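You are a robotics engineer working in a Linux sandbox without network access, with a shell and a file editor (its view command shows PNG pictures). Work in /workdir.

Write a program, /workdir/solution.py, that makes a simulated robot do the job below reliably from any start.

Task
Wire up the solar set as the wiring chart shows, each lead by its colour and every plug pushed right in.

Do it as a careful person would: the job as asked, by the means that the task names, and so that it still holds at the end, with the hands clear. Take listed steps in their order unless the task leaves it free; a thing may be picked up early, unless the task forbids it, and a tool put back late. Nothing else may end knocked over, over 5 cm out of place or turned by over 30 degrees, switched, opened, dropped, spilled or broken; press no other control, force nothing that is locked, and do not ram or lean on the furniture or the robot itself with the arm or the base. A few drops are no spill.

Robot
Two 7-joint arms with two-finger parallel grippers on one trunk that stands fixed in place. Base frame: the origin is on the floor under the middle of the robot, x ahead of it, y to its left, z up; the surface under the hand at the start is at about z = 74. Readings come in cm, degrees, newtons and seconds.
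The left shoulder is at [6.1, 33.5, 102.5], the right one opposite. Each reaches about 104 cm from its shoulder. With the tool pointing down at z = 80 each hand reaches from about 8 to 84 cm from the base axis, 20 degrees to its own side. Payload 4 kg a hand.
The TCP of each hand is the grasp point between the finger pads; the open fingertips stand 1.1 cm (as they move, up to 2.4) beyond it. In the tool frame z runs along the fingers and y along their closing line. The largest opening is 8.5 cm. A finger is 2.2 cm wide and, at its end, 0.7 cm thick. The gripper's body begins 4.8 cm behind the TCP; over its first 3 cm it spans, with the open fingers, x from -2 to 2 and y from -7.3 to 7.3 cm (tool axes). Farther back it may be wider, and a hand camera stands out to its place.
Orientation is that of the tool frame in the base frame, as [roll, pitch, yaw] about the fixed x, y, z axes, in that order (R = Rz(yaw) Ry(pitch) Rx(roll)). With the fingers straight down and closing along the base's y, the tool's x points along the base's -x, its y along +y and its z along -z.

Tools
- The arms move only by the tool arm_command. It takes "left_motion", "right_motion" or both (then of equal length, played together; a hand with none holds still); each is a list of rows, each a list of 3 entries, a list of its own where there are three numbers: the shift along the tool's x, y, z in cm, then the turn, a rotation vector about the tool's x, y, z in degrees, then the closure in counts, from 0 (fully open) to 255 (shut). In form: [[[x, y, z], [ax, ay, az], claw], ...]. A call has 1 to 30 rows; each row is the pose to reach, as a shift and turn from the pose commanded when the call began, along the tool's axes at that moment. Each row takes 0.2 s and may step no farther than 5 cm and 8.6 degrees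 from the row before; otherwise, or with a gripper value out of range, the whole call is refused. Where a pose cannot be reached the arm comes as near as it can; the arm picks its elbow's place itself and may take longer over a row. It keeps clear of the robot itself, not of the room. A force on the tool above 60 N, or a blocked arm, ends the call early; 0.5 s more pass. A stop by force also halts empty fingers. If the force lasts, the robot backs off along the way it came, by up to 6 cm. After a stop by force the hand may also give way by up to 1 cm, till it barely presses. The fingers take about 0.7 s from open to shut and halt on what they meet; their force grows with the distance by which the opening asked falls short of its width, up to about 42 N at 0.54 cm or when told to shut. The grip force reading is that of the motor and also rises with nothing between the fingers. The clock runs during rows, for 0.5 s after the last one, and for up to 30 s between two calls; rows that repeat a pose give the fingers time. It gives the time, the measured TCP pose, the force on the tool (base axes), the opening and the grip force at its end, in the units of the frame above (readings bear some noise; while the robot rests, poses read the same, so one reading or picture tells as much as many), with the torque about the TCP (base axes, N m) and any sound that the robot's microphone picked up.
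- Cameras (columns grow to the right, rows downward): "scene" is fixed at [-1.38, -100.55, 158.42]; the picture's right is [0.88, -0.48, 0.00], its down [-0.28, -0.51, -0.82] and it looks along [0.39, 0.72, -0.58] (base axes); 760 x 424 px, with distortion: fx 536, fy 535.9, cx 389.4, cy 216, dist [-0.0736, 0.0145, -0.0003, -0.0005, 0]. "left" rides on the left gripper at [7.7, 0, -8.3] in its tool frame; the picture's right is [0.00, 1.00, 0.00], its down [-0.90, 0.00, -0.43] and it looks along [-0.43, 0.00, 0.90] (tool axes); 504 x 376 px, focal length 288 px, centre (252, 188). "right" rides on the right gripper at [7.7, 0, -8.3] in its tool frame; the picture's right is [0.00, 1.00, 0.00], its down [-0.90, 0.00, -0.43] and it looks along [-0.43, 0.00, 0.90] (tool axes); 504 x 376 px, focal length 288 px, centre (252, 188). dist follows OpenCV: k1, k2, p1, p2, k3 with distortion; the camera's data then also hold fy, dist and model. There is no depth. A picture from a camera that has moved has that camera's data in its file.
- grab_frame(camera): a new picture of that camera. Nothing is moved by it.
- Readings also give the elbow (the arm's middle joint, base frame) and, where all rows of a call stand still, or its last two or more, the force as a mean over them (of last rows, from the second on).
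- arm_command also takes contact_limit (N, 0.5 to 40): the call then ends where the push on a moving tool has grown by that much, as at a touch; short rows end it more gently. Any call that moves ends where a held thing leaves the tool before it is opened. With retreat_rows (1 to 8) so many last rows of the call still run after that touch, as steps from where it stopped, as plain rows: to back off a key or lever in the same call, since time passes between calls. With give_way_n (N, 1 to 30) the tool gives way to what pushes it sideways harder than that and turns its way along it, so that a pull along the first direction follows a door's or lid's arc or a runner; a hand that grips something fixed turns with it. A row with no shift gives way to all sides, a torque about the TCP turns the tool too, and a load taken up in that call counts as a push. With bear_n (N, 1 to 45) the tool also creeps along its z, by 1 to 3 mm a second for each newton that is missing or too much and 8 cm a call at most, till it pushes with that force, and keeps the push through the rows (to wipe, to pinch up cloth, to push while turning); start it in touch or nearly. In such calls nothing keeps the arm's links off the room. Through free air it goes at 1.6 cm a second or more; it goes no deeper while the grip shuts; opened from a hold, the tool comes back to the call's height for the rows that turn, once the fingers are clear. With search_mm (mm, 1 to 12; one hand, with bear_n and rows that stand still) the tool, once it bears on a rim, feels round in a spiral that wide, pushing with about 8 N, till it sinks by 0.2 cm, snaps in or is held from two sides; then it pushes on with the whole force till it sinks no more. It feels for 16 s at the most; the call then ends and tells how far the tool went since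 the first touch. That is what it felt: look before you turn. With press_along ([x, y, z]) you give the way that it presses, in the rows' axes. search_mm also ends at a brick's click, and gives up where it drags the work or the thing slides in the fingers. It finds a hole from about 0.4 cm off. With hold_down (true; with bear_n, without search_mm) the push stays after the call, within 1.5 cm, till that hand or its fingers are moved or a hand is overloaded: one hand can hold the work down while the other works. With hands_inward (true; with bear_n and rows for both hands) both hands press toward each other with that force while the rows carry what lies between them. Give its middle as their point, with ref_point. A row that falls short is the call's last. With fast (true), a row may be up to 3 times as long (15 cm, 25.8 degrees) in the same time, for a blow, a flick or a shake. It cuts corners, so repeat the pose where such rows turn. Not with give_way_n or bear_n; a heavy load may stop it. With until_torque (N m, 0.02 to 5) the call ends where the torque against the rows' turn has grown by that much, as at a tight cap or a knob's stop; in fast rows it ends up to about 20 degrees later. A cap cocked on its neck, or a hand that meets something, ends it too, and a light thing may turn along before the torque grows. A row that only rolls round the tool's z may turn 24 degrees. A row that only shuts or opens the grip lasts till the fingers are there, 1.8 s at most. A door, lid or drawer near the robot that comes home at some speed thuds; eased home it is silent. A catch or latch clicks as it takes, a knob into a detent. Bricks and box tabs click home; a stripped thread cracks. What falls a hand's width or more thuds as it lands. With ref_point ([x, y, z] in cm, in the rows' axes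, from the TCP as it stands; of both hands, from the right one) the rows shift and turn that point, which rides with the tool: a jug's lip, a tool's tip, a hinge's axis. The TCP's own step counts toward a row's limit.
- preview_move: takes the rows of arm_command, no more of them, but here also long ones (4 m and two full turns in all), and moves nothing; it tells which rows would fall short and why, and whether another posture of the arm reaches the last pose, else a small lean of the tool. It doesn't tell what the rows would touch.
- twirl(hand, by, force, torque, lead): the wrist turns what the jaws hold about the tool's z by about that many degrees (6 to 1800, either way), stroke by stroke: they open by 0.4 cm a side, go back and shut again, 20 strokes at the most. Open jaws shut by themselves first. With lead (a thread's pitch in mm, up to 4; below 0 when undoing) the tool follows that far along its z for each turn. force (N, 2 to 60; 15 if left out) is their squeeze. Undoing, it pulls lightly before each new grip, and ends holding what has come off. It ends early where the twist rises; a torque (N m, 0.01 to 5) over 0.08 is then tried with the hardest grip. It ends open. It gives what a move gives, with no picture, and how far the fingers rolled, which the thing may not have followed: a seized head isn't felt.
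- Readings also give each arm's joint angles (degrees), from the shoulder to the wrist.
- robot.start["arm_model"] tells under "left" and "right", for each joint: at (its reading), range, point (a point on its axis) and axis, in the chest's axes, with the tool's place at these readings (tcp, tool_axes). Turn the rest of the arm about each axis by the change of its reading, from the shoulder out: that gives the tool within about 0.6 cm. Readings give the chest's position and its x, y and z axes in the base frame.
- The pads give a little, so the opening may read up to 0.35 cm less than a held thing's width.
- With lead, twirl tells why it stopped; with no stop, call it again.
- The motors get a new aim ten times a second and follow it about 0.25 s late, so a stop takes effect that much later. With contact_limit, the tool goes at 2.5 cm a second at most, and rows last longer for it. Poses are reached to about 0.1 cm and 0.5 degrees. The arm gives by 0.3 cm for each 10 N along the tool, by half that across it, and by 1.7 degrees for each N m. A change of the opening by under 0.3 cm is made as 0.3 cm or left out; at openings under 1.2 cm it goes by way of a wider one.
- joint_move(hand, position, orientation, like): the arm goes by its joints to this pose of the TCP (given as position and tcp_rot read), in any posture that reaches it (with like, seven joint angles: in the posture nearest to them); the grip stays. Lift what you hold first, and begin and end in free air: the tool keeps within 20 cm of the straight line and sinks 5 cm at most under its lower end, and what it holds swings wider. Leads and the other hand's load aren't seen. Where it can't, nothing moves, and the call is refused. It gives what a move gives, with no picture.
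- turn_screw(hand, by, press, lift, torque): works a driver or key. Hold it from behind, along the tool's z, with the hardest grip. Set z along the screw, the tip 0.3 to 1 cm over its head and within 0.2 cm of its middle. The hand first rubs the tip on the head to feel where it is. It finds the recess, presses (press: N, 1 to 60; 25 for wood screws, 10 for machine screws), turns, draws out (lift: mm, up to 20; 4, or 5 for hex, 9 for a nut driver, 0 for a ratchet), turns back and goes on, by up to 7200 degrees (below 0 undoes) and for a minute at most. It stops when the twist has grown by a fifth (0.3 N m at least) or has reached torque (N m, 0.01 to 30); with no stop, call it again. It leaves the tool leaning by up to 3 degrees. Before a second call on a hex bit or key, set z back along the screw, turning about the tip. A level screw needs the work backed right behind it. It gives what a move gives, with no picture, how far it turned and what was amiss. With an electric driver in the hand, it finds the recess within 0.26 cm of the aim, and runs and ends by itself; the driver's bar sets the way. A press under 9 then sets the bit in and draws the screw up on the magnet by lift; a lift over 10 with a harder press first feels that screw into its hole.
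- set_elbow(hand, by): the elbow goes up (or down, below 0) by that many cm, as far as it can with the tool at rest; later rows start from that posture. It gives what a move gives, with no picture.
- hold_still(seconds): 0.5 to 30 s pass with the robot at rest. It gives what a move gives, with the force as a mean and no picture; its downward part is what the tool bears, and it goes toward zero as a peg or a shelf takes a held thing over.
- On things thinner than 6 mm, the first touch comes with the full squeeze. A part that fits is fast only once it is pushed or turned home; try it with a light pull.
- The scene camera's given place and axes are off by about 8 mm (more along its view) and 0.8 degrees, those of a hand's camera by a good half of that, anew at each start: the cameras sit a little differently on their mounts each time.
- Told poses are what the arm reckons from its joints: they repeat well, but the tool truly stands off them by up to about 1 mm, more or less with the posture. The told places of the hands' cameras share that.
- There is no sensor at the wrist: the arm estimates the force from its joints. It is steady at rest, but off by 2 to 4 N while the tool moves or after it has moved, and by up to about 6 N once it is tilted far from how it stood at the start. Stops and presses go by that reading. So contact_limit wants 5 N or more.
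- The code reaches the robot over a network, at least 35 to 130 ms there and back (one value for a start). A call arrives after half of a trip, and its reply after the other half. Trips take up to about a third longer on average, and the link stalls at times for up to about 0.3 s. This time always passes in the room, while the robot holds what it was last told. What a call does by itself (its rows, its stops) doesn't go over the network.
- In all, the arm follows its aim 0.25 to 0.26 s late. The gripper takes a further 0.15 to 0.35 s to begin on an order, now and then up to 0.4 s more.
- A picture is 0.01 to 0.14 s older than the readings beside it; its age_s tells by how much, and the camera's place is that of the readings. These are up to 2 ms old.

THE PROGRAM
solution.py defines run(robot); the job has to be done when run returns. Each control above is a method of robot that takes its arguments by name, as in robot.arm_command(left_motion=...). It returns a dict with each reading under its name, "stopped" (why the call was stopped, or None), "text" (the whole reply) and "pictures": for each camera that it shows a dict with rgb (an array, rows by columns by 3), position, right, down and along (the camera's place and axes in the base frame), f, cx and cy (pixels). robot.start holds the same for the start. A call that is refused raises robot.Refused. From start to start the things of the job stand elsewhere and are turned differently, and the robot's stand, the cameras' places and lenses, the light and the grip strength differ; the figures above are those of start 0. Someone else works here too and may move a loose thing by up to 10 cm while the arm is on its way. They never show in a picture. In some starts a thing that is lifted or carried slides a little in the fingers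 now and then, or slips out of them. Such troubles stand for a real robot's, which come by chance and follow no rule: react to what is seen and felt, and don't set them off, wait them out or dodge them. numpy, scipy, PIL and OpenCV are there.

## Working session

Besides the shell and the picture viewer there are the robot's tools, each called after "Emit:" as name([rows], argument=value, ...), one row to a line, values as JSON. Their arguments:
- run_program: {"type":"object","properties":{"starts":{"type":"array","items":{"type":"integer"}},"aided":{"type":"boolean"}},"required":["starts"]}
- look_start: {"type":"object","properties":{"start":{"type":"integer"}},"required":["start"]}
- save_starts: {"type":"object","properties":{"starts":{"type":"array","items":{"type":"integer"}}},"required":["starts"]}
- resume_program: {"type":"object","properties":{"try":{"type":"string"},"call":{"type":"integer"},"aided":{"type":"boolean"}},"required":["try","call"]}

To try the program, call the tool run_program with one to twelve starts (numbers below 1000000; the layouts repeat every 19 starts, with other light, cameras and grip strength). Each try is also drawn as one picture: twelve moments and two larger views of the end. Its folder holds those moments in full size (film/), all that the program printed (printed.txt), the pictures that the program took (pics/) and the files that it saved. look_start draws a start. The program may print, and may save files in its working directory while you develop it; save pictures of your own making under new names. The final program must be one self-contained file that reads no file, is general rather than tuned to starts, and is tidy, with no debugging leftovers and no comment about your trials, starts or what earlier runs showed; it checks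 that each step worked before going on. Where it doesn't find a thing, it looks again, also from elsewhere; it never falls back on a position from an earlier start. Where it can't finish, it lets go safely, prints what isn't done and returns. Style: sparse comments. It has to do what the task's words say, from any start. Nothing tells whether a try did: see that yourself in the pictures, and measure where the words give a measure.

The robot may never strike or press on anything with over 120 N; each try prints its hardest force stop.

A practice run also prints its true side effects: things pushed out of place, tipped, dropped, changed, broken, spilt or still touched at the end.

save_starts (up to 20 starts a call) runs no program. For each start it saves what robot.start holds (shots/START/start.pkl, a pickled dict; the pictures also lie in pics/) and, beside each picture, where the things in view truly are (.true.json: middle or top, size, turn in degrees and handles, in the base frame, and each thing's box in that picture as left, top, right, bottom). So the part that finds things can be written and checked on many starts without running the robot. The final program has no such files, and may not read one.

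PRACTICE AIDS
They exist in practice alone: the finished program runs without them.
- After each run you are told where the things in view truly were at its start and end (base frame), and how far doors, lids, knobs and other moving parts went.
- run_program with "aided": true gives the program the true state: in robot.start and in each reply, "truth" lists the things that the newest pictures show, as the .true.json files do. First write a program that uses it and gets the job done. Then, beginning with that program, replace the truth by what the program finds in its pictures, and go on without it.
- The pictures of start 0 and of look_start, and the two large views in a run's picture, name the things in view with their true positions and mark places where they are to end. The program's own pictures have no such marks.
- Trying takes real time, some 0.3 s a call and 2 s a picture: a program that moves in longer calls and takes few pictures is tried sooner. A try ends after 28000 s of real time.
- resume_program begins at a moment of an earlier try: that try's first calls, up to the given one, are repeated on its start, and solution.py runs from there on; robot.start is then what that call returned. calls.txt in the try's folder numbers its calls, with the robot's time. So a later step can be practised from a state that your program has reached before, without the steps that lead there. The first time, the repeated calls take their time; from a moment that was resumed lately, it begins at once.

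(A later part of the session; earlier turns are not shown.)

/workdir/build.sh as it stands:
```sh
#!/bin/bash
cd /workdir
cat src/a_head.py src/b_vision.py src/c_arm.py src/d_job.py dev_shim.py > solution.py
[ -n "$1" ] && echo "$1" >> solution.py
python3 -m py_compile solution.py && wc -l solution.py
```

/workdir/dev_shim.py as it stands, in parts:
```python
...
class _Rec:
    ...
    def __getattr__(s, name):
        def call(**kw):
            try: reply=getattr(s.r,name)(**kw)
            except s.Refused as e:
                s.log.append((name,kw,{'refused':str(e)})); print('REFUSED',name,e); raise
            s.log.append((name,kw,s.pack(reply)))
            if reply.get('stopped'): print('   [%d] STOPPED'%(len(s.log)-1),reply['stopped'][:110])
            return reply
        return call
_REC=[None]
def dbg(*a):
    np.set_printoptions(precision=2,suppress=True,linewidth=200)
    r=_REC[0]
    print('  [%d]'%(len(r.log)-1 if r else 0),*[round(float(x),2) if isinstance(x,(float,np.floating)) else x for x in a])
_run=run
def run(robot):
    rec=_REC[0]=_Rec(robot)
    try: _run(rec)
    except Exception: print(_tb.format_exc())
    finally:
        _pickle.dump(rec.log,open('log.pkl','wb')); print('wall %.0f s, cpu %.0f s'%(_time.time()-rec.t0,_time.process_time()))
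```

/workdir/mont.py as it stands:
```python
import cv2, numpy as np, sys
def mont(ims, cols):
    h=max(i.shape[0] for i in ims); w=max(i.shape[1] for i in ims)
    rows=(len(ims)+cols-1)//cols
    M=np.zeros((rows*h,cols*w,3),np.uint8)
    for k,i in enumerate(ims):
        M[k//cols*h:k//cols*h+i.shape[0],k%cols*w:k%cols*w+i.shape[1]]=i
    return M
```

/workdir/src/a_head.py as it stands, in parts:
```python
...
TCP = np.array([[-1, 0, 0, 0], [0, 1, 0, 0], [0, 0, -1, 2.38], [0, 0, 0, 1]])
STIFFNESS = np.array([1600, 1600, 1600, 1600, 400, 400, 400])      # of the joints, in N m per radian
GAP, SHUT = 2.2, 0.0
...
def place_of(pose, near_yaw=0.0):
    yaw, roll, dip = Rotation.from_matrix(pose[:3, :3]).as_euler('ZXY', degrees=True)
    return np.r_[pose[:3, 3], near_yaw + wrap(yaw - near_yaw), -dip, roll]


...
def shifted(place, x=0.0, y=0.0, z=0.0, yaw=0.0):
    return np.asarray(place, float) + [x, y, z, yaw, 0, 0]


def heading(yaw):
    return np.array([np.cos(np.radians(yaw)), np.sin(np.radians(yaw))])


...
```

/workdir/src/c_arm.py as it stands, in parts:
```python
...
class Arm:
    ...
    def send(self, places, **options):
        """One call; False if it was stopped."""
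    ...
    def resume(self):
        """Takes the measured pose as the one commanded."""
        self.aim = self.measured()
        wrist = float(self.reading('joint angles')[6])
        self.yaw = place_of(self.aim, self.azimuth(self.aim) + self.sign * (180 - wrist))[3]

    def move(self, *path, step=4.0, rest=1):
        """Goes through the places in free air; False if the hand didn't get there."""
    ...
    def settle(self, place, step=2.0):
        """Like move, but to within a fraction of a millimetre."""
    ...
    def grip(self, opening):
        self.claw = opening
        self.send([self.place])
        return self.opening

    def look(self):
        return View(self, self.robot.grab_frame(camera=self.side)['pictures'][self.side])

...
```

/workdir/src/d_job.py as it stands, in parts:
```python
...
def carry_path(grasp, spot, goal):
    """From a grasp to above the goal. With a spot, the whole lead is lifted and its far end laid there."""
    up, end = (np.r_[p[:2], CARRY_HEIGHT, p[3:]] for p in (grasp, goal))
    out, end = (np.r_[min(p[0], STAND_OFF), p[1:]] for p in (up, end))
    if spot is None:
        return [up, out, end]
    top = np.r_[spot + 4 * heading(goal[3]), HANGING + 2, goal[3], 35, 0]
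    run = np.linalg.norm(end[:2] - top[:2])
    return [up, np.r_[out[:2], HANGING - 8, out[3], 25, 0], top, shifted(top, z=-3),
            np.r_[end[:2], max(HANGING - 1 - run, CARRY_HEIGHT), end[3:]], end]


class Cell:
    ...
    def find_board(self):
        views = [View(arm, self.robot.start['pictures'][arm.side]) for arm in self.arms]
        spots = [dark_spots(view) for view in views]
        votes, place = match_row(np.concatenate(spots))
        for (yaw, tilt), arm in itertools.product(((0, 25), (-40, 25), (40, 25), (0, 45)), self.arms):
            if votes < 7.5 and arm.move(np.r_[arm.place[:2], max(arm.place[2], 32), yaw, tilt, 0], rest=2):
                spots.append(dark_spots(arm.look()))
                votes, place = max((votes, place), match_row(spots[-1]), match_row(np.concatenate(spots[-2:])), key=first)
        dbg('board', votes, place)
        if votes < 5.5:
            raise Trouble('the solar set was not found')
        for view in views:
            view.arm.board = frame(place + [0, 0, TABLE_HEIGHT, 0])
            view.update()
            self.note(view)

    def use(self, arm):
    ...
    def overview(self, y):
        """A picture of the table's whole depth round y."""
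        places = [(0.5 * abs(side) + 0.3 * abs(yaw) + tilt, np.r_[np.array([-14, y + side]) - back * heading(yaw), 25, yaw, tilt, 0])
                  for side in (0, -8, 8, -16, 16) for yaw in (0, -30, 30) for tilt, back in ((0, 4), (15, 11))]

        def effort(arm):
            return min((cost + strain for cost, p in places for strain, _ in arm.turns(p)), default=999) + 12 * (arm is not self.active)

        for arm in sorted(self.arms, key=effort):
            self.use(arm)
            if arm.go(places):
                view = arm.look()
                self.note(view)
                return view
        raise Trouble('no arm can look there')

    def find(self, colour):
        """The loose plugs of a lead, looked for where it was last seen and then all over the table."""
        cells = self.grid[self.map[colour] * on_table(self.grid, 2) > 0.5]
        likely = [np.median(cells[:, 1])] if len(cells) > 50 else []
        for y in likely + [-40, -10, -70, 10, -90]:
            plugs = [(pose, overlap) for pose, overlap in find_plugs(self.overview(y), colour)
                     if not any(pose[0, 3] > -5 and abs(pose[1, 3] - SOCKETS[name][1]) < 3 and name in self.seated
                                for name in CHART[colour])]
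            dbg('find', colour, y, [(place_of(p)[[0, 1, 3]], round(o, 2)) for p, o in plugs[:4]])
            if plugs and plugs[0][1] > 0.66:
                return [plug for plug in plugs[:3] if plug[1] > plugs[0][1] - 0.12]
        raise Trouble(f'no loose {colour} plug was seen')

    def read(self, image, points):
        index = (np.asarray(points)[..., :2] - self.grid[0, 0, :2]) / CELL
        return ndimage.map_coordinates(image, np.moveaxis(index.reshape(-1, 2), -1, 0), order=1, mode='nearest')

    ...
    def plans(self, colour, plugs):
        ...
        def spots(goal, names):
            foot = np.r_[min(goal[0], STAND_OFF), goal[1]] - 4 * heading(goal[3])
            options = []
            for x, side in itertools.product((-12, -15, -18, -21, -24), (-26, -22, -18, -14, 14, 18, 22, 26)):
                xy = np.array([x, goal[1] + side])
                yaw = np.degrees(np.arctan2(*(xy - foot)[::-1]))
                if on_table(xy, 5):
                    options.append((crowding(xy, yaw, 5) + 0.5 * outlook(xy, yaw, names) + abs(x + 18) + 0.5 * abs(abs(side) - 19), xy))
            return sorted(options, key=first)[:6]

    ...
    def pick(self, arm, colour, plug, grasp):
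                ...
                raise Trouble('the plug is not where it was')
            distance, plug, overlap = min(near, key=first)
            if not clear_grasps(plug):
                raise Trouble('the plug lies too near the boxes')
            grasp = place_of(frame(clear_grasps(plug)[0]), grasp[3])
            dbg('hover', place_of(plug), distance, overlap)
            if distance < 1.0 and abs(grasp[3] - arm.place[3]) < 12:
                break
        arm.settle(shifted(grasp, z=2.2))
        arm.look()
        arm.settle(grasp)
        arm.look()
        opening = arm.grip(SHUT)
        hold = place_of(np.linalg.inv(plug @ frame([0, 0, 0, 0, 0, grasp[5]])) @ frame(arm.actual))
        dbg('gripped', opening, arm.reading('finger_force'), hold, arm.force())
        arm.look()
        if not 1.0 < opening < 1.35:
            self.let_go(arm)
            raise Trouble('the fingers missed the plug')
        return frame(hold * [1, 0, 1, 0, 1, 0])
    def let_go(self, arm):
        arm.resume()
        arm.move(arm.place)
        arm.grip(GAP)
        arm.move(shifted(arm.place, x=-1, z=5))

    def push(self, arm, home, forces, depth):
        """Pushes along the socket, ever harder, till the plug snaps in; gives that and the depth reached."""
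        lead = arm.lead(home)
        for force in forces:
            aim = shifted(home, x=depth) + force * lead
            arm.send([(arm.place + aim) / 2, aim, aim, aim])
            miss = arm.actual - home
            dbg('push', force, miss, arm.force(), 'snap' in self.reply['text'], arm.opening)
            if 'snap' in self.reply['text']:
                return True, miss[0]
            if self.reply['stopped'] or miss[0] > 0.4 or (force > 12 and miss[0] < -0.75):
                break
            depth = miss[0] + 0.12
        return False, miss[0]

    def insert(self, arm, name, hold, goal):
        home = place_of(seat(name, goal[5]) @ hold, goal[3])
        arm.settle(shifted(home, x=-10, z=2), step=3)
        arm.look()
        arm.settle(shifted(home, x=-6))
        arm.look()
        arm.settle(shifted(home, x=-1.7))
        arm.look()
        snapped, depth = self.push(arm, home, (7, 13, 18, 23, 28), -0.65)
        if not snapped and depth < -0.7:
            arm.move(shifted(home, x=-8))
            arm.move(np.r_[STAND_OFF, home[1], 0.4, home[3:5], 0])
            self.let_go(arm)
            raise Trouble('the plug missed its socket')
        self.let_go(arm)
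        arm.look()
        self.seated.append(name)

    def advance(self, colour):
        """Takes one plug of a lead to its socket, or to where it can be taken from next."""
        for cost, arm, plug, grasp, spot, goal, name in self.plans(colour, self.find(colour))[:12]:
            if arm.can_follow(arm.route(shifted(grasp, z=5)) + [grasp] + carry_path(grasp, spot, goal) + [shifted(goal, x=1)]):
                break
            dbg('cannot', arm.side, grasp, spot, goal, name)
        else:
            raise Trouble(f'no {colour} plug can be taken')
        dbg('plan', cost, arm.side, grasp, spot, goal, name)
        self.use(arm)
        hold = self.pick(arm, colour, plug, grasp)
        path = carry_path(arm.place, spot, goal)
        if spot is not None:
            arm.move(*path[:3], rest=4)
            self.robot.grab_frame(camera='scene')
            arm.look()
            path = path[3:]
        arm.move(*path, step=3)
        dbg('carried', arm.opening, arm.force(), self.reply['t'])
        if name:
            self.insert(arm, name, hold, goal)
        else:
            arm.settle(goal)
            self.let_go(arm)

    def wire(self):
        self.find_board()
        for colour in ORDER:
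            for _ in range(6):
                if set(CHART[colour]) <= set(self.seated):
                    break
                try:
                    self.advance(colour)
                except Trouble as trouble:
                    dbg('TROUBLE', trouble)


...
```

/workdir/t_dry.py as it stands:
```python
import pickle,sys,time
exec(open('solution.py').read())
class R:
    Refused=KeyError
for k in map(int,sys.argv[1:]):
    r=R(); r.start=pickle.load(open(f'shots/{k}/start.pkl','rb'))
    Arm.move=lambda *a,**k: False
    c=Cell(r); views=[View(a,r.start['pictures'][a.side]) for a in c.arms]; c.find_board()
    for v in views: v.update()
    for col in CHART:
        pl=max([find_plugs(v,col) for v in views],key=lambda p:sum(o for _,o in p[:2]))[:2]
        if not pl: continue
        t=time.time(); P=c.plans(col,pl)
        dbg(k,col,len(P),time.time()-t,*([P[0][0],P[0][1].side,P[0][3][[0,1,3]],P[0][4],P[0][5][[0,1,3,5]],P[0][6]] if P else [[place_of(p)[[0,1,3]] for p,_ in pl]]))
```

```bash
cd /workdir && grep -v cannot runs/008_start0/printed.txt | cut -c1-190 | head -50
```

```text
  [0] board 9.37 [62.69 31.15  0.   -1.  ]
  [31] calibrated left 7 7 94 [0.09 0.24 0.5 ] [61.83 31.13 74.03  0.11] [ 0.18  0.03  0.57 -0.15  0.36  0.33 -0.07]
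  [34] find yellow -19.0 [(array([ -7.9 , -13.15, 103.37]), np.float64(0.8)), (array([ -3.8 , -12.17, 103.59]), np.float64(0.78))]
  [35] plan 37.26 left [ -7.8  -13.52   0.37 103.37  12.    -3.  ] [-24.   -2.2] [ -1.73 -20.2    4.69   0.    12.     0.  ] controller solar
  [37] hover [ -8.09 -13.06   0.6  103.8   -0.     0.  ] 0.21 0.78
  [42] gripped 1.19 41.9 [-0.41 -0.01 -0.31  0.05 12.   -0.2 ] [ 0.7  2.3 -0.6]
  [47] carried 1.19 [ 3.    1.69 -1.4 ] 53.5
  [54] push 7 [-0.56  0.03  0.06 -0.05  0.1  -0.2 ] [-3.09  2.81 -0.3 ] False 1.19
  [55] push 13 [-0.38 -0.02 -0.01 -0.11  0.1   0.  ] [-8.2   2.52 -1.2 ] False 1.19
  [56] push 18 [-0.28 -0.04 -0.01 -0.21 -0.    0.  ] [-13.99   3.73  -0.8 ] False 1.19
  [57] push 23 [-0.2  -0.05  0.    0.05  0.1  -0.2 ] [-15.2    2.03  -1.2 ] False 1.19
  [58] push 28 [ 0.11 -0.03  0.03  0.15 -0.   -0.2 ] [-15.69   2.73  -3.  ] False 1.19
  [65] find yellow -18.25 [(array([-26.74,  -0.53, 121.24]), np.float64(0.84)), (array([-4.74, -5.53, -6.13]), np.float64(0.61)), (array([  -8.5 ,   -5.84, -165.41]), np.float64(0.6)), (arra
  [66] plan 30.12 left [-26.55  -0.85   0.29 121.24  12.     0.  ] None [-1.73  0.06  4.7   0.   12.   12.  ] solar panel out
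  [68] hover [-26.92  -0.47   0.6  121.74  -0.     0.  ] 0.18 0.8
  [74] gripped 1.19 41.6 [-0.39 -0.06 -0.31  0.27 12.2   0.1 ] [1.1 0.8 0.2]
  [76] carried 1.19 [0.4 1.1 0.8] 90.6
  [83] push 7 [-0.51 -0.03  0.03  0.16 -0.15 -0.36] [-2.5  2.1 -1.7] False 1.19
  [84] push 13 [-0.34 -0.05  0.02 -0.2  -0.24 -0.06] [-7.2   1.81 -0.9 ] False 1.19
  [85] push 18 [-0.25 -0.04 -0.01 -0.46 -0.03 -0.07] [-12.5    1.92  -0.3 ] False 1.19
  [86] push 23 [-0.19 -0.04  0.03 -0.44 -0.44 -0.05] [-14.6    2.53  -0.4 ] False 1.19
  [87] push 28 [-0.15 -0.05  0.05 -0.46 -0.35 -0.25] [-17.79   3.93  -0.7 ] False 1.19
  [94] find orange -37.6 [(array([ -7.16, -31.6 ,  78.2 ]), np.float64(0.84)), (array([  -8.4 ,  -37.06, -103.6 ]), np.float64(0.59)), (array([ -4.38, -36.38,  78.62]), np.float64(0.58))]
  [106] TROUBLE no orange plug can be taken
  [109] find orange -35.8 [(array([ -7.12, -31.56,  78.73]), np.float64(0.81)), (array([ -3.83, -33.77,  79.51]), np.float64(0.68)), (array([  -8.44,  -37.12, -105.67]), np.float64(0.6))]
  [121] TROUBLE no orange plug can be taken
  [124] find orange -35.65 [(array([ -7.11, -31.59,  78.76]), np.float64(0.8)), (array([ -3.81, -33.71,  79.36]), np.float64(0.68)), (array([  -8.49,  -37.33, -105.25]), np.float64(0.59))]
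  [136] TROUBLE no orange plug can be taken
  [139] find orange -36.55 [(array([ -7.13, -31.58,  78.98]), np.float64(0.83)), (array([ -3.99, -34.48,  79.33]), np.float64(0.62)), (array([  -8.44,  -37.22, -104.78]), np.float64(0.6)), (
  [151] TROUBLE no orange plug can be taken
  [154] find orange -36.55 [(array([ -7.12, -31.59,  78.69]), np.float64(0.84)), (array([ -3.98, -34.55,  78.62]), np.float64(0.63)), (array([  -8.43,  -37.2 , -105.12]), np.float64(0.6)), (
  [166] TROUBLE no orange plug can be taken
  [169] find orange -36.85 [(array([ -7.14, -31.52,  78.68]), np.float64(0.83)), (array([ -4.07, -34.84,  78.62]), np.float64(0.63)), (array([  -8.45,  -37.22, -105.09]), np.float64(0.59))]
  [181] TROUBLE no orange plug can be taken
wall 321 s, cpu 10 s
```

View /workdir/runs/008_start0/film.png

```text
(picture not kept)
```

```bash
cd /workdir && cat > lg.py <<'EOF'
import pickle,cv2,numpy as np,sys,glob
from mont import mont
np.set_printoptions(precision=2,suppress=True,linewidth=200)
def load(r):
    L=pickle.load(open(glob.glob(f'runs/{r}*/log.pkl')[0],'rb'))
    return L
def pic(l):
    c,p=list(l[2]['pictures'].items())[0]; return c,dict(p,rgb=cv2.imdecode(p['rgb'],1))
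def show(L,idx,out='view/a.png',cols=4,crop=None,z=1):
    ims=[]
    for i in idx:
        if L[i][0]!='grab_frame': continue
        c,p=pic(L[i]); im=p['rgb'][...,::-1]
        if c!='scene':
            im=im[::-1,::-1]
            if crop: im=im[crop[0]:crop[1],crop[2]:crop[3]]
        else: im=im[:376,100:604]
        im=cv2.resize(np.ascontiguousarray(im),None,fx=z,fy=z,interpolation=cv2.INTER_CUBIC); cv2.putText(im,str(i),(3,14),0,.5,(0,255,255),1); ims.append(im)
    cv2.imwrite(out,mont(ims,cols))
if __name__=='__main__':
    L=load(sys.argv[1]); show(L,eval(sys.argv[2]),**(eval('dict(%s)'%sys.argv[3]) if len(sys.argv)>3 else {}))
EOF
python3 - <<'EOF'
from lg import *
L=load('008')
print(L[95][2]['text'][:600])
for i,l in enumerate(L):
    if 'heard' in l[2].get('text',''): print(i,[x for x in l[2]['text'].split('\n') if 'heard' in x])
for i in list(range(53,66))+list(range(82,95)):
    t=L[i][2].get('truth')
    print(i,L[i][0],L[i][2].get('t'),[x['centre'] for x in (t or []) if x['name']=='yellow plug'] if L[i][0]=='grab_frame' else L[i][2].get('left_contact_force'))
print(L[58][2]['text'])
show(L,range(34,92),cols=5)
EOF
```

```text
right hand would fall short: row 3, 4, 5, 6, 7, 8 (row 3: the arm would meet the other arm; short by 14.6 cm and 234.0 degrees; another posture of the arm reaches the last pose)
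53 grab_frame None [[58.6, 10.8, 79.0], [35.2, 30.4, 74.6]]
54 arm_command 60.6 [-3.1, 2.8, -0.3]
55 arm_command 62.0 [-8.2, 2.5, -1.2]
56 arm_command 63.3 [-14.0, 3.7, -0.8]
57 arm_command 64.7 [-15.2, 2.0, -1.2]
58 arm_command 66.1 [-15.7, 2.7, -3.0]
59 arm_command 67.5 [-15.7, 2.6, -3.2]
60 arm_command 69.0 [0.5, 1.9, -1.4]
61 arm_command 70.6 [1.0, 2.3, -1.8]
62 grab_frame None [[60.4, 10.8, 79.0], [35.1, 30.4, 74.6]]
63 preview_move None None
64 arm_command 73.1 [0.9, 1.7, -2.1]
65 grab_frame None [[60.4, 10.8, 79.0], [35.1, 30.4, 74.6]]
82 grab_frame None [[58.6, 31.0, 79.0]]
83 arm_command 97.6 [-2.5, 2.1, -1.7]
84 arm_command 99.0 [-7.2, 1.8, -0.9]
85 arm_command 100.4 [-12.5, 1.9, -0.3]
86 arm_command 101.7 [-14.6, 2.5, -0.4]
87 arm_command 103.1 [-17.8, 3.9, -0.7]
88 arm_command 104.5 [-17.8, 4.0, -0.7]
89 arm_command 106.1 [0.5, 2.3, 0.4]
90 arm_command 107.6 [0.8, 0.5, -2.2]
91 grab_frame None [[60.2, 31.0, 79.1]]
92 preview_move None None
93 arm_command 111.2 [1.5, 1.3, -0.8]
94 grab_frame None [[60.4, 10.8, 79.0], [60.2, 31.0, 79.1]]
t: 66.1
left_position: [59.73, 10.9, 81.07]
left_tcp_rot: [-179.8, 12.0, -179.7]
left_contact_force: [-15.7, 2.7, -3.0]
left_mean force: [-16.34, 2.64, -2.61]
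left_wrist_torque: [-0.22, 0.46, -0.04]
left_opening: 1.19
left_finger_force: 41.8
left_joint angles: [29.8, 44.0, 8.3, 89.2, -1.7, 36.2, 156.7]
left_elbow: [31.7, 18.92, 132.69]
right_position: [29.95, -42.01, 110.39]
right_tcp_rot: [-179.9, 0.1, 135.1]
right_contact_force: [0.2, 0.0, -1.0]
right_mean force: [0.24, 0.01, -1.01]
right_wrist_torque: [0.04, 0.05, -0.09]
right_opening: 8.51
right_finger_force: 0.0
right_joint angles: [-105.7, 26.4, -117.5, 101.6, 23.3, 91.2, 121.1]
right_elbow: [-0.3, -50.1, 140.41]
left joints allow a turn about the tool's z of: [60.0, -360.0]
chest position: [-0.04, 0.01, 102.48]
chest axes: [[1.0, 0.0, 0.0003], [0.0, 1.0, 0.0], [-0.0003, 0.0, 1.0]]
```

View /workdir/view/a.png

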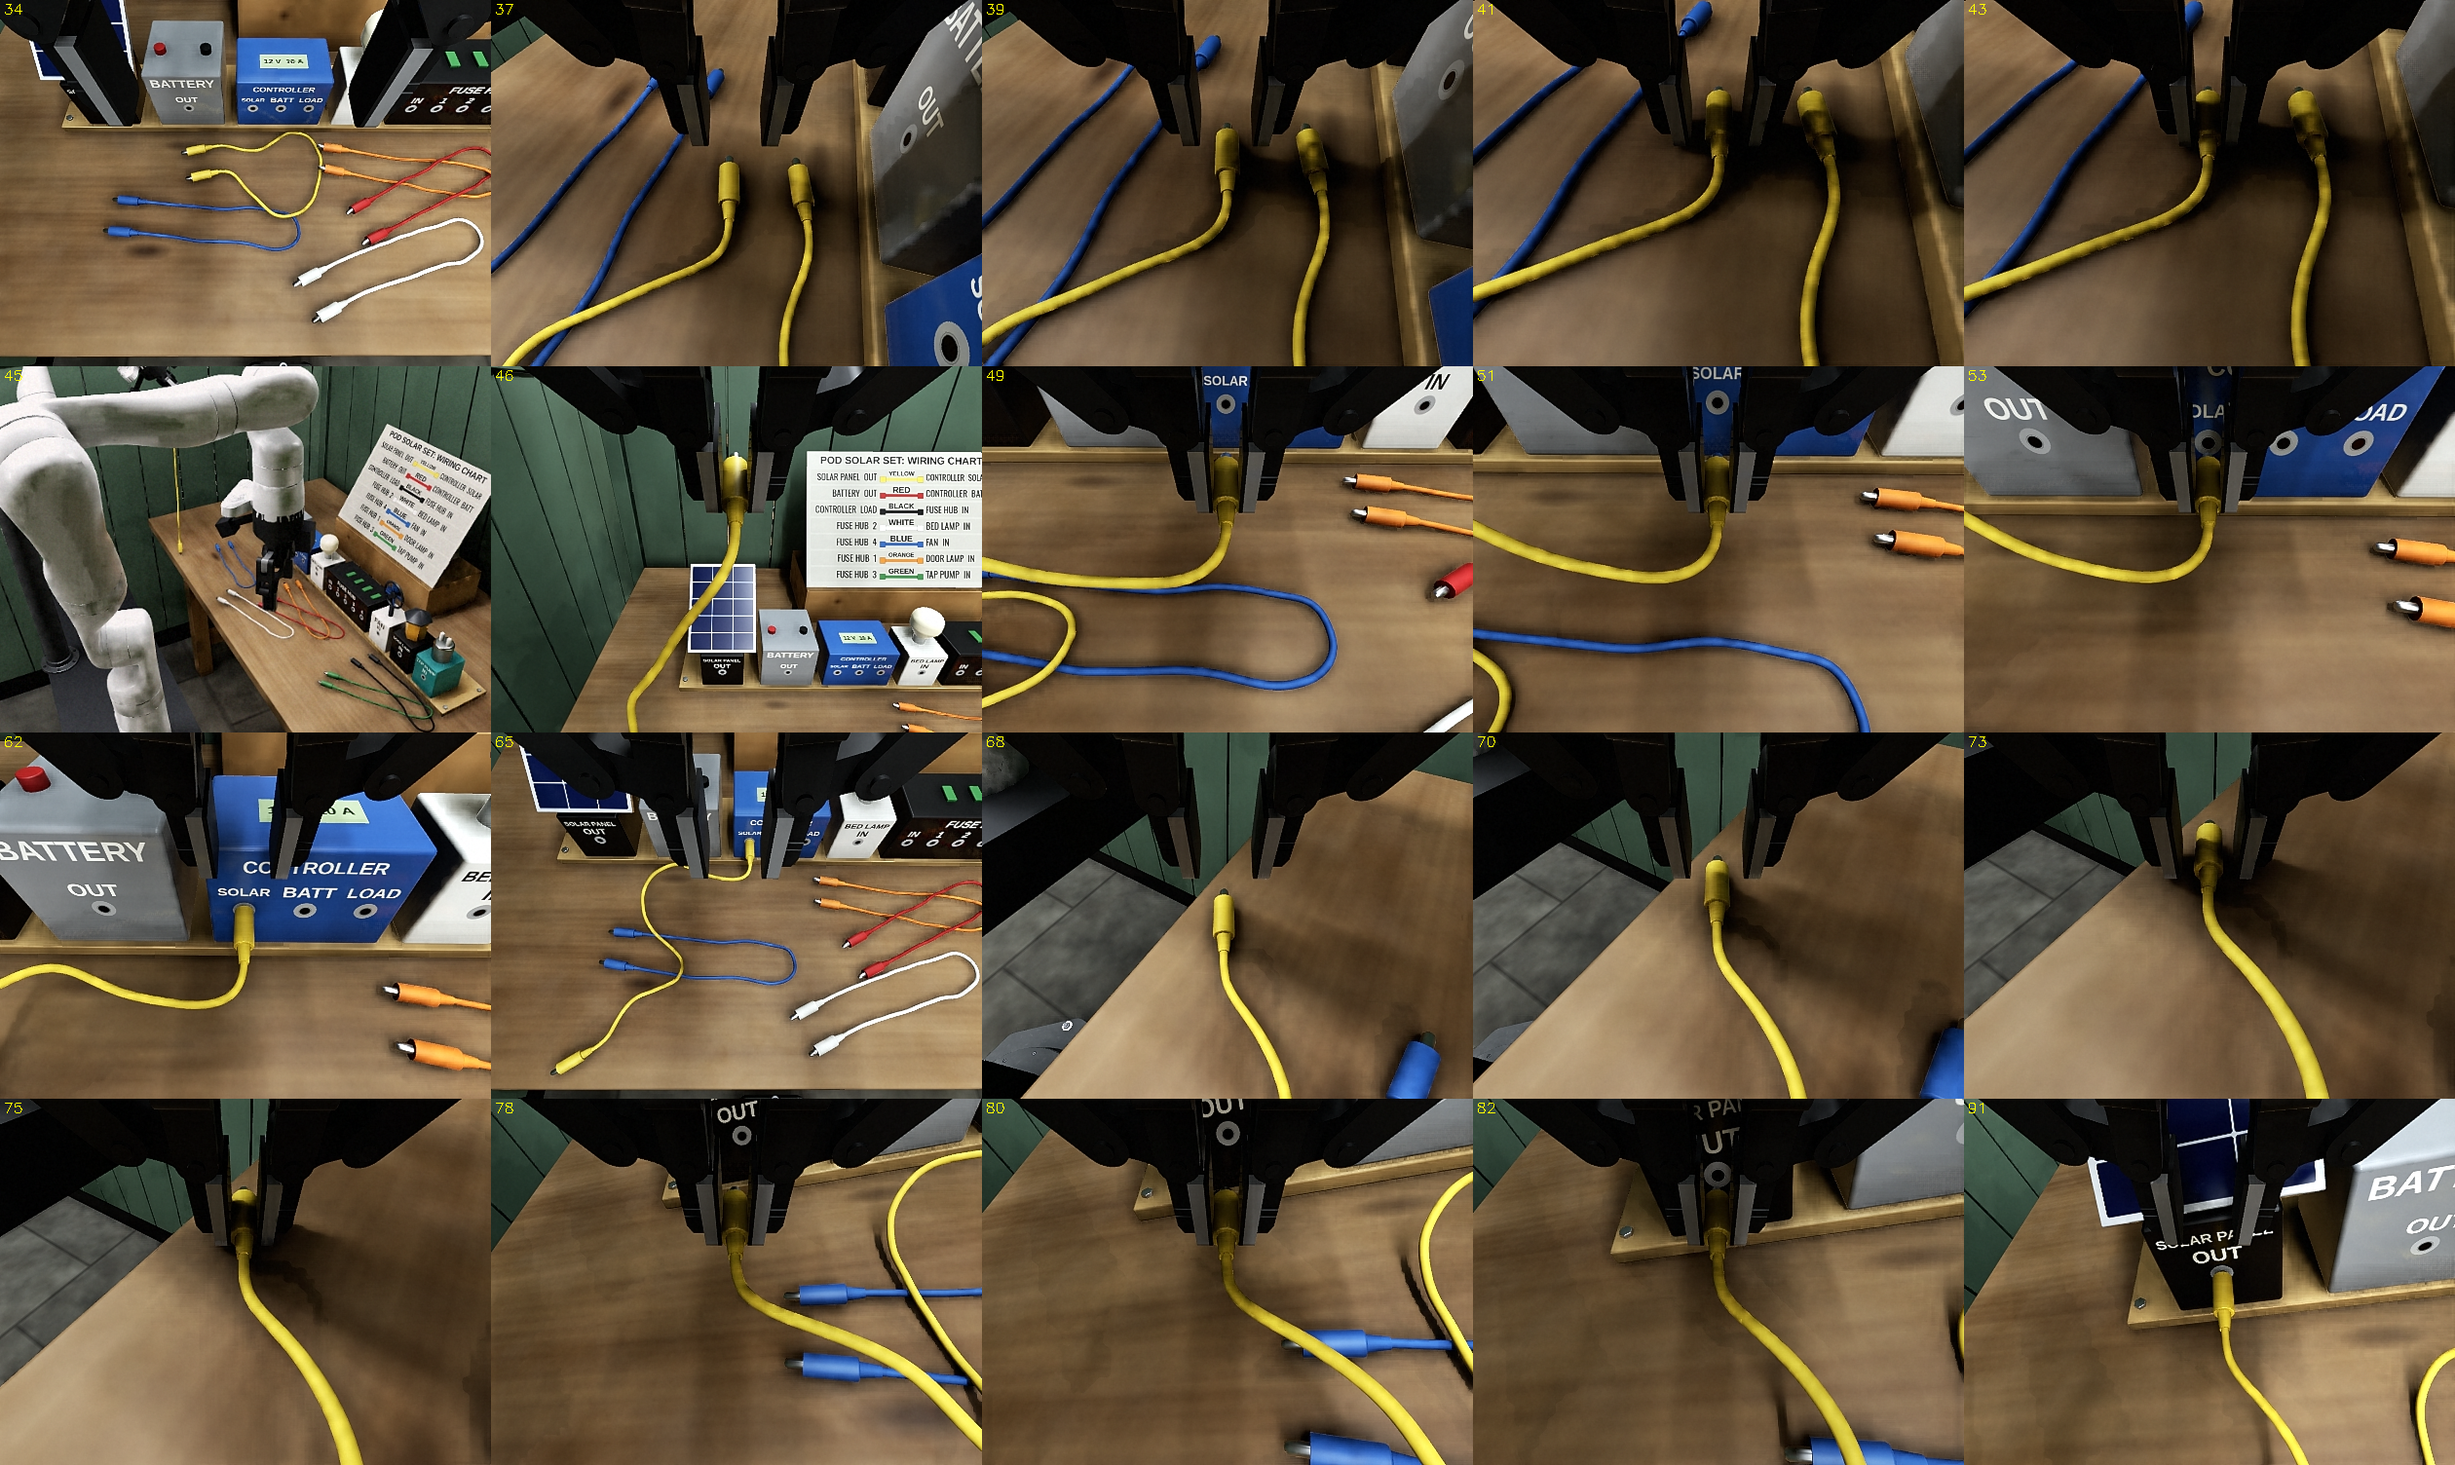

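```bash
cd /workdir && for r in 004 005 006 007; do echo == $r; grep -n -B6 -A3 -i snap runs/${r}_start0/printed.txt | cut -c1-230 | head -34; done
```

```text
== 004
14-right_position: [52.0, -13.97, 88.04]
15-right_tcp_rot: [-180.0, 49.8, -120.1]
16-right_contact_force: [-1.5, 0
17-[45.0, 31.93, 76.59] [1.3, 2.3, -0.6]
18-go left [45. 32. 82.] 2 wall 1.17 t 12.2 [] [45.04, 32.04, 82.01] [179.6, 14.8, -76.8] None [0.4, 1.1, -1.0] 2.64
19-go left [54.12016669 17.1629271  81.67674053] 5 wall 1.56 t 13.8 [] [54.05, 17.13, 81.57] [179.9, 15.3, -77.1] None [1.3, 0.7, 0.1] 2.64
20:snap 2.8 ['stopped', 'text', 'taken', 'truth', 'pictures']
21-go left [54.12016669 17.1629271  76.67674053] 5 wall 1.18 t 15.4 [] [54.17, 17.16, 76.82] [-179.7, 14.8, -77.0] None [1.6, 0.5, 0.2] 2.64
22-go left [54.12016669 17.1629271  76.67674053] 1 wall 0.56 t 16.2 [] [54.13, 17.18, 76.65] [179.9, 15.2, -77.1] None [0.0, 0.7, 0.0] 2.64
23:snap 0.46 ['stopped', 'text', 'taken', 'truth', 'pictures']
24-t: 17.6
25-left_position: [54.13, 17.18, 76.66]
26-left_tcp_rot: [179.9, 15.2, -77.1]
--
28-left_mean force: [-0.21, 0.8, 0.09]
29-left_wrist_torque: [-0.29, 0.04, 0.11]
30-left_opening: 1.19
31-left_finger_force: 41.9
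32-left_joint angles: [24.5, 51.6, -1.3, 83.1, 15.6, 55.9, 41.8]
33-lef
34:snap 0.91 ['stopped', 'text', 'taken', 'truth', 'pictures']
35:snap 0.61 ['stopped', 'text', 'taken', 'truth', 'pictures']
36-go left [54.12016669 17.1629271  84.67674053] 5 wall 4.64 t 19.5 [] [54.09, 17.14, 84.61] [-179.9, 15.0, -77.1] None [1.1, 1.0, -2.5] 1.19
37:snap 0.8 ['stopped', 'text', 'taken', 'truth', 'pictures']
38:snap 0.92 ['stopped', 'text', 'taken', 'truth', 'pictures']
39-go left [53.81353905 10.91       83.10674053] 13 wall 10.13 t 22.8 [] [53.79, 10.91, 83.13] [-179.9, 15.1, -179.7] None [1.8, 2.7, -1.1] 1.19
40:snap 1.25 ['stopped', 'text', 'taken', 'truth', 'pictures']
41:snap 0.76 ['stopped', 'text', 'taken', 'truth', 'pictures']
42-go left [58.31353905 10.91       81.10674053] 5 wall 5.4 t 24.5 [] [58.38, 10.92, 81.11] [-179.9, 15.0, 179.9] None [0.5, 1.8, 0.3] 1.19
43-go left [58.31353905 10.91       81.10674053] 1 wall 1.22 t 25.3 [] [58.34, 10.93, 81.13] [-180.0, 15.0, 179.9] None [0.6, 1.9, 0.0] 1.19
44:snap 0.52 ['stopped', 'text', 'taken', 'truth', 'pictures']
45:snap 0.58 ['stopped', 'text', 'taken', 'truth', 'pictures']
46-0 [-1.35  0.07  0.01] [-180.0, 15.0, 179.9] [0.4, 1.4, -1.6] [-0.31, -0.02, -0.1] None []
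47-1 [-1.11  0.03  0.01] [-180.0, 15.0, 179.9] [0.4, 1.1, -2.3] [-0.29, -0.07, -0.03] None []
== 005
4-  t 27.6 [-0.72 -0.02  0.01] [-180.0, 14.7, 179.8] [-3.5, 1.5, -1.6] [-0.39, 0.17, -0.07] 1.19 []
5-{} 2.3
6-  t 28.8 [-0.55 -0.03 -0.03] [179.9, 14.4, 179.7] [-9.1, 2.2, -0.5] [-0.27, 0.24, 0.0] 1.19 []
7-{} 2.9
8-  t 30.0 [-0.39 -0.04 -0.06] [179.8, 14.1, 179.7] [-14.6, 2.5, 2.6] [-0.25, 0.35, 0.0] 1.19 []
9-{} 3.0
10:  t 31.1 [ 0.04 -0.02 -0.09] [179.7, 13.8, 179.7] [-17.3, 5.2, 2.8] [-0.48, 0.22, 0.04] 1.19 ['heard: snap']
11-{} 1.8
12-  t 32.3 [ 0.08 -0.02 -0.08] [179.6, 13.4, 179.6] [-23.8, 5.8, 5.3] [-0.46, 0.4, 0.08] 1.19 []
13-{} 3.9
14-  t 34.5 [ 0.17 -0.03 -0.05] [179.6, 13.4, 179.6] [-22.9, 5.6, 4.9] [-0.46, 0.39, 0.07] 1.19 []
15-{} 2.6
16-  t 35.6 [ 0.36 -0.03 -0.02] [179.6, 13.1, 179.6] [-27.0, 6.1, 6.8] [-0.57, 0.63, 0.15] 1.19 []
17-{} 2.0
18-  t 36.8 [ 0.48 -0.03 -0.03] [179.3, 12.8, 179.7] [-34.5, 7.7, 11.0] [-0.48, 0.68, 0.25] 1.19 []
19:snap 0.65 ['stopped', 'text', 'taken', 'truth', 'pictures']
20:snap 0.98 ['stopped', 'text', 'taken', 'truth', 'pictures']
21-{} 1.6
22-  t 38.1 [ 0.47 -0.03 -0.04] [179.5, 13.1, 179.7] [-26.3, 6.3, 8.4] [-0.49, 0.67, 0.13] 1.19 []
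23-{} 1.7
--
34-  t 45.1 [0.17 0.01 0.2 ] [-179.5, 16.6, -179.9] [21.9, -1.1, -7.0] [-0.6, -0.09, -0.19] 1.19 []
35-{} 2.2
36-  t 46.3 [-0.21  0.02  0.37] [-179.5, 16.8, -179.8] [21.8, 0.4, -4.6] [-0.53, -0.1, -0.16] 1.19 []
37-go left [57.31353905 10.91       81.10674053] 5 wall 5.9 t 47.9 [] [55.99, 10.85, 80.82] [179.5, 13.4, 179.9] None [2.3, 1.5, -1.1] 1.19
38-go left [58.51353905 10.91       81.10674053] 1 wall 2.83 t 48.6 [] [58.56, 10.95, 81.03] [-180.0, 14.4, -179.9] None [0.9, 1.4, 0.0] 1.19
39-go left [58.51353905 10.91       81.10674053] 1 wall 2.51 t 49.4 [] [58.5, 10.87, 81.2] [179.9, 15.5, 179.6] None [1.4, 1.3, -0.6] 1.19
40:snap 0.57 ['stopped', 'text', 'taken', 'truth', 'pictures']
41-OFF [0, 0, 0]
42-{'bear_n': 35, 'press_along': [-0.9659258262890682, 0.0, 0.25881904510252074]} 7.8
43-  t 52.0 [ 0.14  0.   -0.68] [179.5, 12.7, 179.6] [-27.2, 3.4, -2.2] [-0.25, 0.67, -0.1] 1.16 []
44-{} 1.7
45-  t 53.2 [ 0.14  0.   -0.68] [179.5, 12.7, 179.6] [-27.1, 3.3, -2.4] [-0.27, 0.68, -0.08] 1.16 []
46:snap 0.43 ['stopped', 'text', 'taken', 'truth', 'pictures']
== 006
17-off 0 -0.1
18-  t 62.6 [-0.88 -0.05 -0.11] [179.8, 14.1, 179.8] [-14.0, 4.1, 3.0] 1.19 [] 
19-off 0 -0.2
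20-  t 67.1 [-0.88 -0.06 -0.21] [179.8, 14.2, 179.8] [-14.2, 2.5, 4.2] 1.19 [] 
21-off 0 -0.3
22-  t 71.4 [-0.88 -0.01 -0.29] [179.8, 14.1, 179.8] [-13.9, 3.9, 3.2] 1.19 [] 
23:snap 0.54 ['stopped', 'text', 'taken', 'truth', 'pictures']
24-([59.0, 10.8, 78.7], 89)
25-  t 74.0 [-1.52  0.04 -0.03] [-180.0, 15.0, 179.9] [1.4, 2.9, -1.3] 1.19 [] 
26-  t 75.8 [-0.67 -0.03 -0.05] [179.7, 13.9, 179.8] [-17.5, 4.0, 3.2] 1.19 [] 
27-  t 76.9 [-0.69 -0.02 -0.1 ] [179.9, 14.6, 179.8] [-4.3, 1.5, -1.2] 1.19 [] 
28:snap 0.49 ['stopped', 'text', 'taken', 'truth', 'pictures']
29-([59.8, 10.8, 78.9], 91)
30-  t 78.3 [-0.5  -0.03 -0.01] [-179.8, 15.1, 179.9] [0.3, 1.4, -1.4] 2.05 [] 
31:snap 0.42 ['stopped', 'text', 'taken', 'truth', 'pictures']
32-([59.8, 10.6, 78.8], 94)
33-  t 79.8 [-3.05  0.02 -0.17] [-179.8, 15.1, 179.9] [3.1, 1.7, -1.3] 2.05 [] 
34-  t 81.6 [-3.04  0.   -0.21] [-179.8, 15.1, 179.9] [2.0, 1.5, -0.8] 0.0 [] 
35:snap 0.71 ['stopped', 'text', 'taken', 'truth', 'pictures']
36:snap 0.38 ['stopped', 'text', 'taken', 'truth', 'pictures']
37-([59.8, 10.8, 78.6], 97)
38-  t 82.9 [-2.88 -0.02 -0.41] [-179.8, 14.6, 179.8] [-5.6, 0.9, 0.2] 0.0 [] 
39-  t 84.0 [-2.78 -0.1  -0.48] [-180.0, 14.1, 179.7] [-12.4, 2.0, 0.2] 0.0 [] 
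40-  t 85.2 [-2.72 -0.16 -0.61] [179.8, 13.5, 179.7] [-19.0, 1.9, -0.2] 0.0 [] 
41-  t 86.4 [-2.61 -0.21 -0.83] [179.7, 12.9, 179.7] [-24.0, 2.8, -1.2] 0.0 [] 
42-  t 87.5 [-2.5  -0.25 -1.08] [179.7, 12.3, 179.5] [-27.1, 2.4, 1.0] 0.0 [] 
43-  t 88.7 [-2.26 -0.25 -1.65] [179.6, 11.6, 179.4] [-29.7, 0.8, -4.6] 0.0 [] 
44-  t 89.9 [-1.98 -0.25 -2.05] [179.5, 11.1, 179.3] [-30.9, -0.4, -7.7] 0.0 [] 
45:snap 0.44 ['stopped', 'text', 'taken', 'truth', 'pictures']
46:snap 0.38 ['stopped', 'text', 'taken', 'truth', 'pictures']
47-([60.5, 10.6, 77.6], 136)
48-  t 91.5 [-2.49 -0.01 -0.25] [180.0, 15.1, -179.9] [1.0, 2.2, 0.0] 0.0 ['stopped in row 5 (left hand): the held thing left the tool; the commanded pose is now the measured one'] ['stopped', 'text', 't', 'stopped in row 5 (left 
49-  t 92.9 [-2.5  -0.02 -0.25] [180.0, 15.1, -179.9] [1.1, 2.2, 0.0] 2.01 [] 
50-  t 94.3 [-3.01  0.    4.02] [180.0, 15.1, -179.9] [0.6, 2.0, -1.5] 2.01 [] 
== 007
1-  t 27.1 [-0.45 -0.02 -0.06] [179.8, 14.3, 179.7] [-13.6, 3.2, 2.3] 1.19 [] 
2-  t 28.2 [-0.46 -0.01 -0.08] [-180.0, 14.8, 179.9] [-2.1, 2.4, -4.2] 1.19 [] 
3:snap 0.52 ['stopped', 'text', 'taken', 'truth', 'pictures']
4-([60.1, 10.8, 79.0], 90)
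5-  t 29.6 [-0.4  -0.05  0.02] [-180.0, 14.8, 179.9] [1.3, 2.5, -0.4] 2.05 [] 
6:snap 0.74 ['stopped', 'text', 'taken', 'truth', 'pictures']
7-([60.1, 10.8, 79.0], 90)
8-  t 31.1 [-3.02  0.02 -0.67] [-180.0, 14.8, 179.9] [1.6, 2.9, -1.4] 2.05 [] 
9-  t 33.2 [-3.01  0.   -0.68] [-180.0, 14.8, 179.8] [1.8, 2.2, -1.2] 0.69 [] 
10:snap 0.52 ['stopped', 'text', 'taken', 'truth', 'pictures']
11:snap 0.5 ['stopped', 'text', 'taken', 'truth', 'pictures']
12-([60.1, 10.8, 79.0], 90)
13-  t 34.5 [-2.99 -0.05 -0.75] [179.8, 14.4, 179.8] [-6.4, 2.9, 1.0] 0.69 [] 
14-  t 35.7 [-2.94 -0.08 -0.97] [179.8, 13.8, 179.7] [-13.7, 2.3, 1.3] 0.69 [] 
15-  t 36.9 [-2.85 -0.12 -1.16] [179.7, 13.3, 179.6] [-19.6, 3.3, -0.8] 0.69 [] 
16-  t 38.0 [-2.79 -0.13 -1.26] [179.6, 12.9, 179.6] [-26.2, 3.1, 0.1] 0.69 [] 
17-  t 39.2 [-2.64 -0.13 -1.34] [179.5, 12.4, 179.6] [-32.8, 2.1, 2.3] 0.69 [] 
18-  t 40.5 [-2.36 -0.13 -1.42] [179.4, 12.2, 179.4] [-35.1, 3.4, 1.4] 0.76 [] 
19-  t 41.6 [-2.24 -0.14 -1.49] [179.3, 11.8, 179.4] [-42.2, 5.0, 3.0] 0.76 [] 
20-  t 42.8 [-2.22 -0.15 -1.49] [179.1, 11.3, 179.3] [-47.9, 4.6, 5.1] 0.76 [] 
21:snap 0.47 ['stopped', 'text', 'taken', 'truth', 'pictures']
22:snap 0.38 ['stopped', 'text', 'taken', 'truth', 'pictures']
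23-([60.2, 10.7, 78.6], 101)
24-  t 44.5 [-2.38  0.03 -0.91] [180.0, 14.7, -180.0] [3.6, 2.9, -1.4] 0.76 [] 
25-  t 45.9 [-2.52 -0.04 -0.69] [-180.0, 14.8, -180.0] [1.7, 3.2, -1.7] 2.01 [] 
26-  t 47.2 [-3.03 -0.01  4.01] [-180.0, 14.8, -180.0] [1.3, 1.2, -2.6] 2.01 [] 
27:snap 0.57 ['stopped', 'text', 'taken', 'truth', 'pictures']
28:snap 0.31 ['stopped', 'text', 'taken', 'truth', 'pictures']
29-([60.2, 10.8, 79.1], 88)
30-  t 50.2 [-3.03 -0.01  3.99] [-180.0, 14.8, -180.0] [1.4, 1.1, -2.6] 2.01 [] 
31:snap 0.38 ['stopped', 'text', 'taken', 'truth', 'pictures']
32-([60.2, 10.8, 79.1], 88)
```

```bash
cd /workdir && python3 - <<'EOF'
s=open('src/a_head.py').read()
s=s.replace("[1600, 1600, 1600, 1600, 400, 400, 400]","[1100, 1100, 1100, 1100, 275, 275, 275]")
open('src/a_head.py','w').write(s)
s=open('src/d_job.py').read()
s=s.replace("""        arm.resume()
        arm.move(arm.place)
        arm.grip(GAP)""","""        arm.move(arm.actual)
        arm.grip(GAP)""")
s=s.replace("spot + 4 * heading(goal[3])","spot + 6 * heading(goal[3])")
s=s.replace("for x, side in itertools.product((-12, -15, -18, -21, -24)","for x, side in itertools.product((-12, -15, -18, -21, -23)")
s=s.replace("""[:12]:
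            if arm.can_follow""","""[:12]:
            self.use(arm)
            if arm.can_follow""")
s=s.replace("""        self.use(arm)
        hold = self.pick""","""        hold = self.pick""")
s=s.replace("""            arm.send([(arm.place + aim) / 2, aim, aim, aim])""","""            arm.send([(arm.place + aim) / 2, aim, aim])""")
s=s.replace("depth = miss[0] + 0.12","depth = miss[0] + (0.15 if force < 12 else 0.35)")
s=s.replace("miss[0] > 0.4 or","miss[0] > 0.5 or")
s=s.replace("(7, 13, 18, 23, 28), -0.65","(7, 13, 19, 25, 31, 37), -0.6")
s=s.replace("""        arm.settle(shifted(home, x=-10, z=2), step=3)
        arm.look()
        arm.settle(shifted(home, x=-6))
        arm.look()
""","""        arm.look()
        arm.move(shifted(home, x=-6, z=1), step=3, rest=2)
        arm.look()
""")
s=s.replace("""        arm.settle(shifted(grasp, z=2.2))
        arm.look()
        arm.settle(grasp)
""","""        arm.settle(grasp)
""")
s=s.replace("""            arm.move(*path[:3], rest=4)
            self.robot.grab_frame(camera='scene')
            arm.look()
""","""            arm.move(*path[:3], rest=3)
""")
s=s.replace("arm.move(*path, step=3)","arm.move(*path, step=3, rest=2)")
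s=s.replace("for _ in range(6):\n                if set","for _ in range(4):\n                if set")
s=s.replace("[(place_of(p)[[0, 1, 3]], round(o, 2)) for p, o in plugs[:4]])","*[np.r_[place_of(p)[[0, 1, 3]].round(1), o] for p, o in plugs[:3]])")
s=s.replace("dbg('plan', cost, arm.side, grasp, spot, goal, name)","dbg('plan', cost, arm.side, grasp[[0, 1, 3, 5]].round(), spot, goal[[0, 1, 3, 5]].round(), name)")
s=s.replace("dbg('cannot', arm.side, grasp, spot, goal, name)","dbg('cannot', arm.side, grasp[[0, 1, 3, 5]].round(), spot, goal[[0, 1, 3, 5]].round(), name, _REC[0].log[-1][2].get('text', '')[17:150])")
open('src/d_job.py','w').write(s)
s=open('dev_shim.py').read()
s=s.replace("""    print('  [%d]'%(len(r.log)-1 if r else 0),*[round(float(x),2) if isinstance(x,(float,np.floating)) else x for x in a])""","""    print('[%d]'%(len(r.log)-1 if r else 0),*[round(float(x),2) if isinstance(x,(float,np.floating)) else ' '.join(str(x).split()) for x in a],file=_OUT,flush=True)""")
s=s.replace("_REC=[None]","_REC=[None]\nimport io as _io\n_OUT=_io.StringIO() if 'DRY' not in globals() else None")
s=s.replace("print('REFUSED',name,e)","dbg('REFUSED',name,e)").replace("print('   [%d] STOPPED'%(len(s.log)-1),reply['stopped'][:110])","dbg('STOPPED',reply['stopped'][:110])")
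s=s.replace("        _pickle.dump(rec.log","        open('dbg.txt','w').write(_OUT.getvalue()); _pickle.dump(rec.log")
open('dev_shim.py','w').write(s)
s=open('t_dry.py').read()
s=s.replace("exec(open","DRY=1\nexec(open"); open('t_dry.py','w').write(s)
EOF
./build.sh
```

```text
895 solution.py
```

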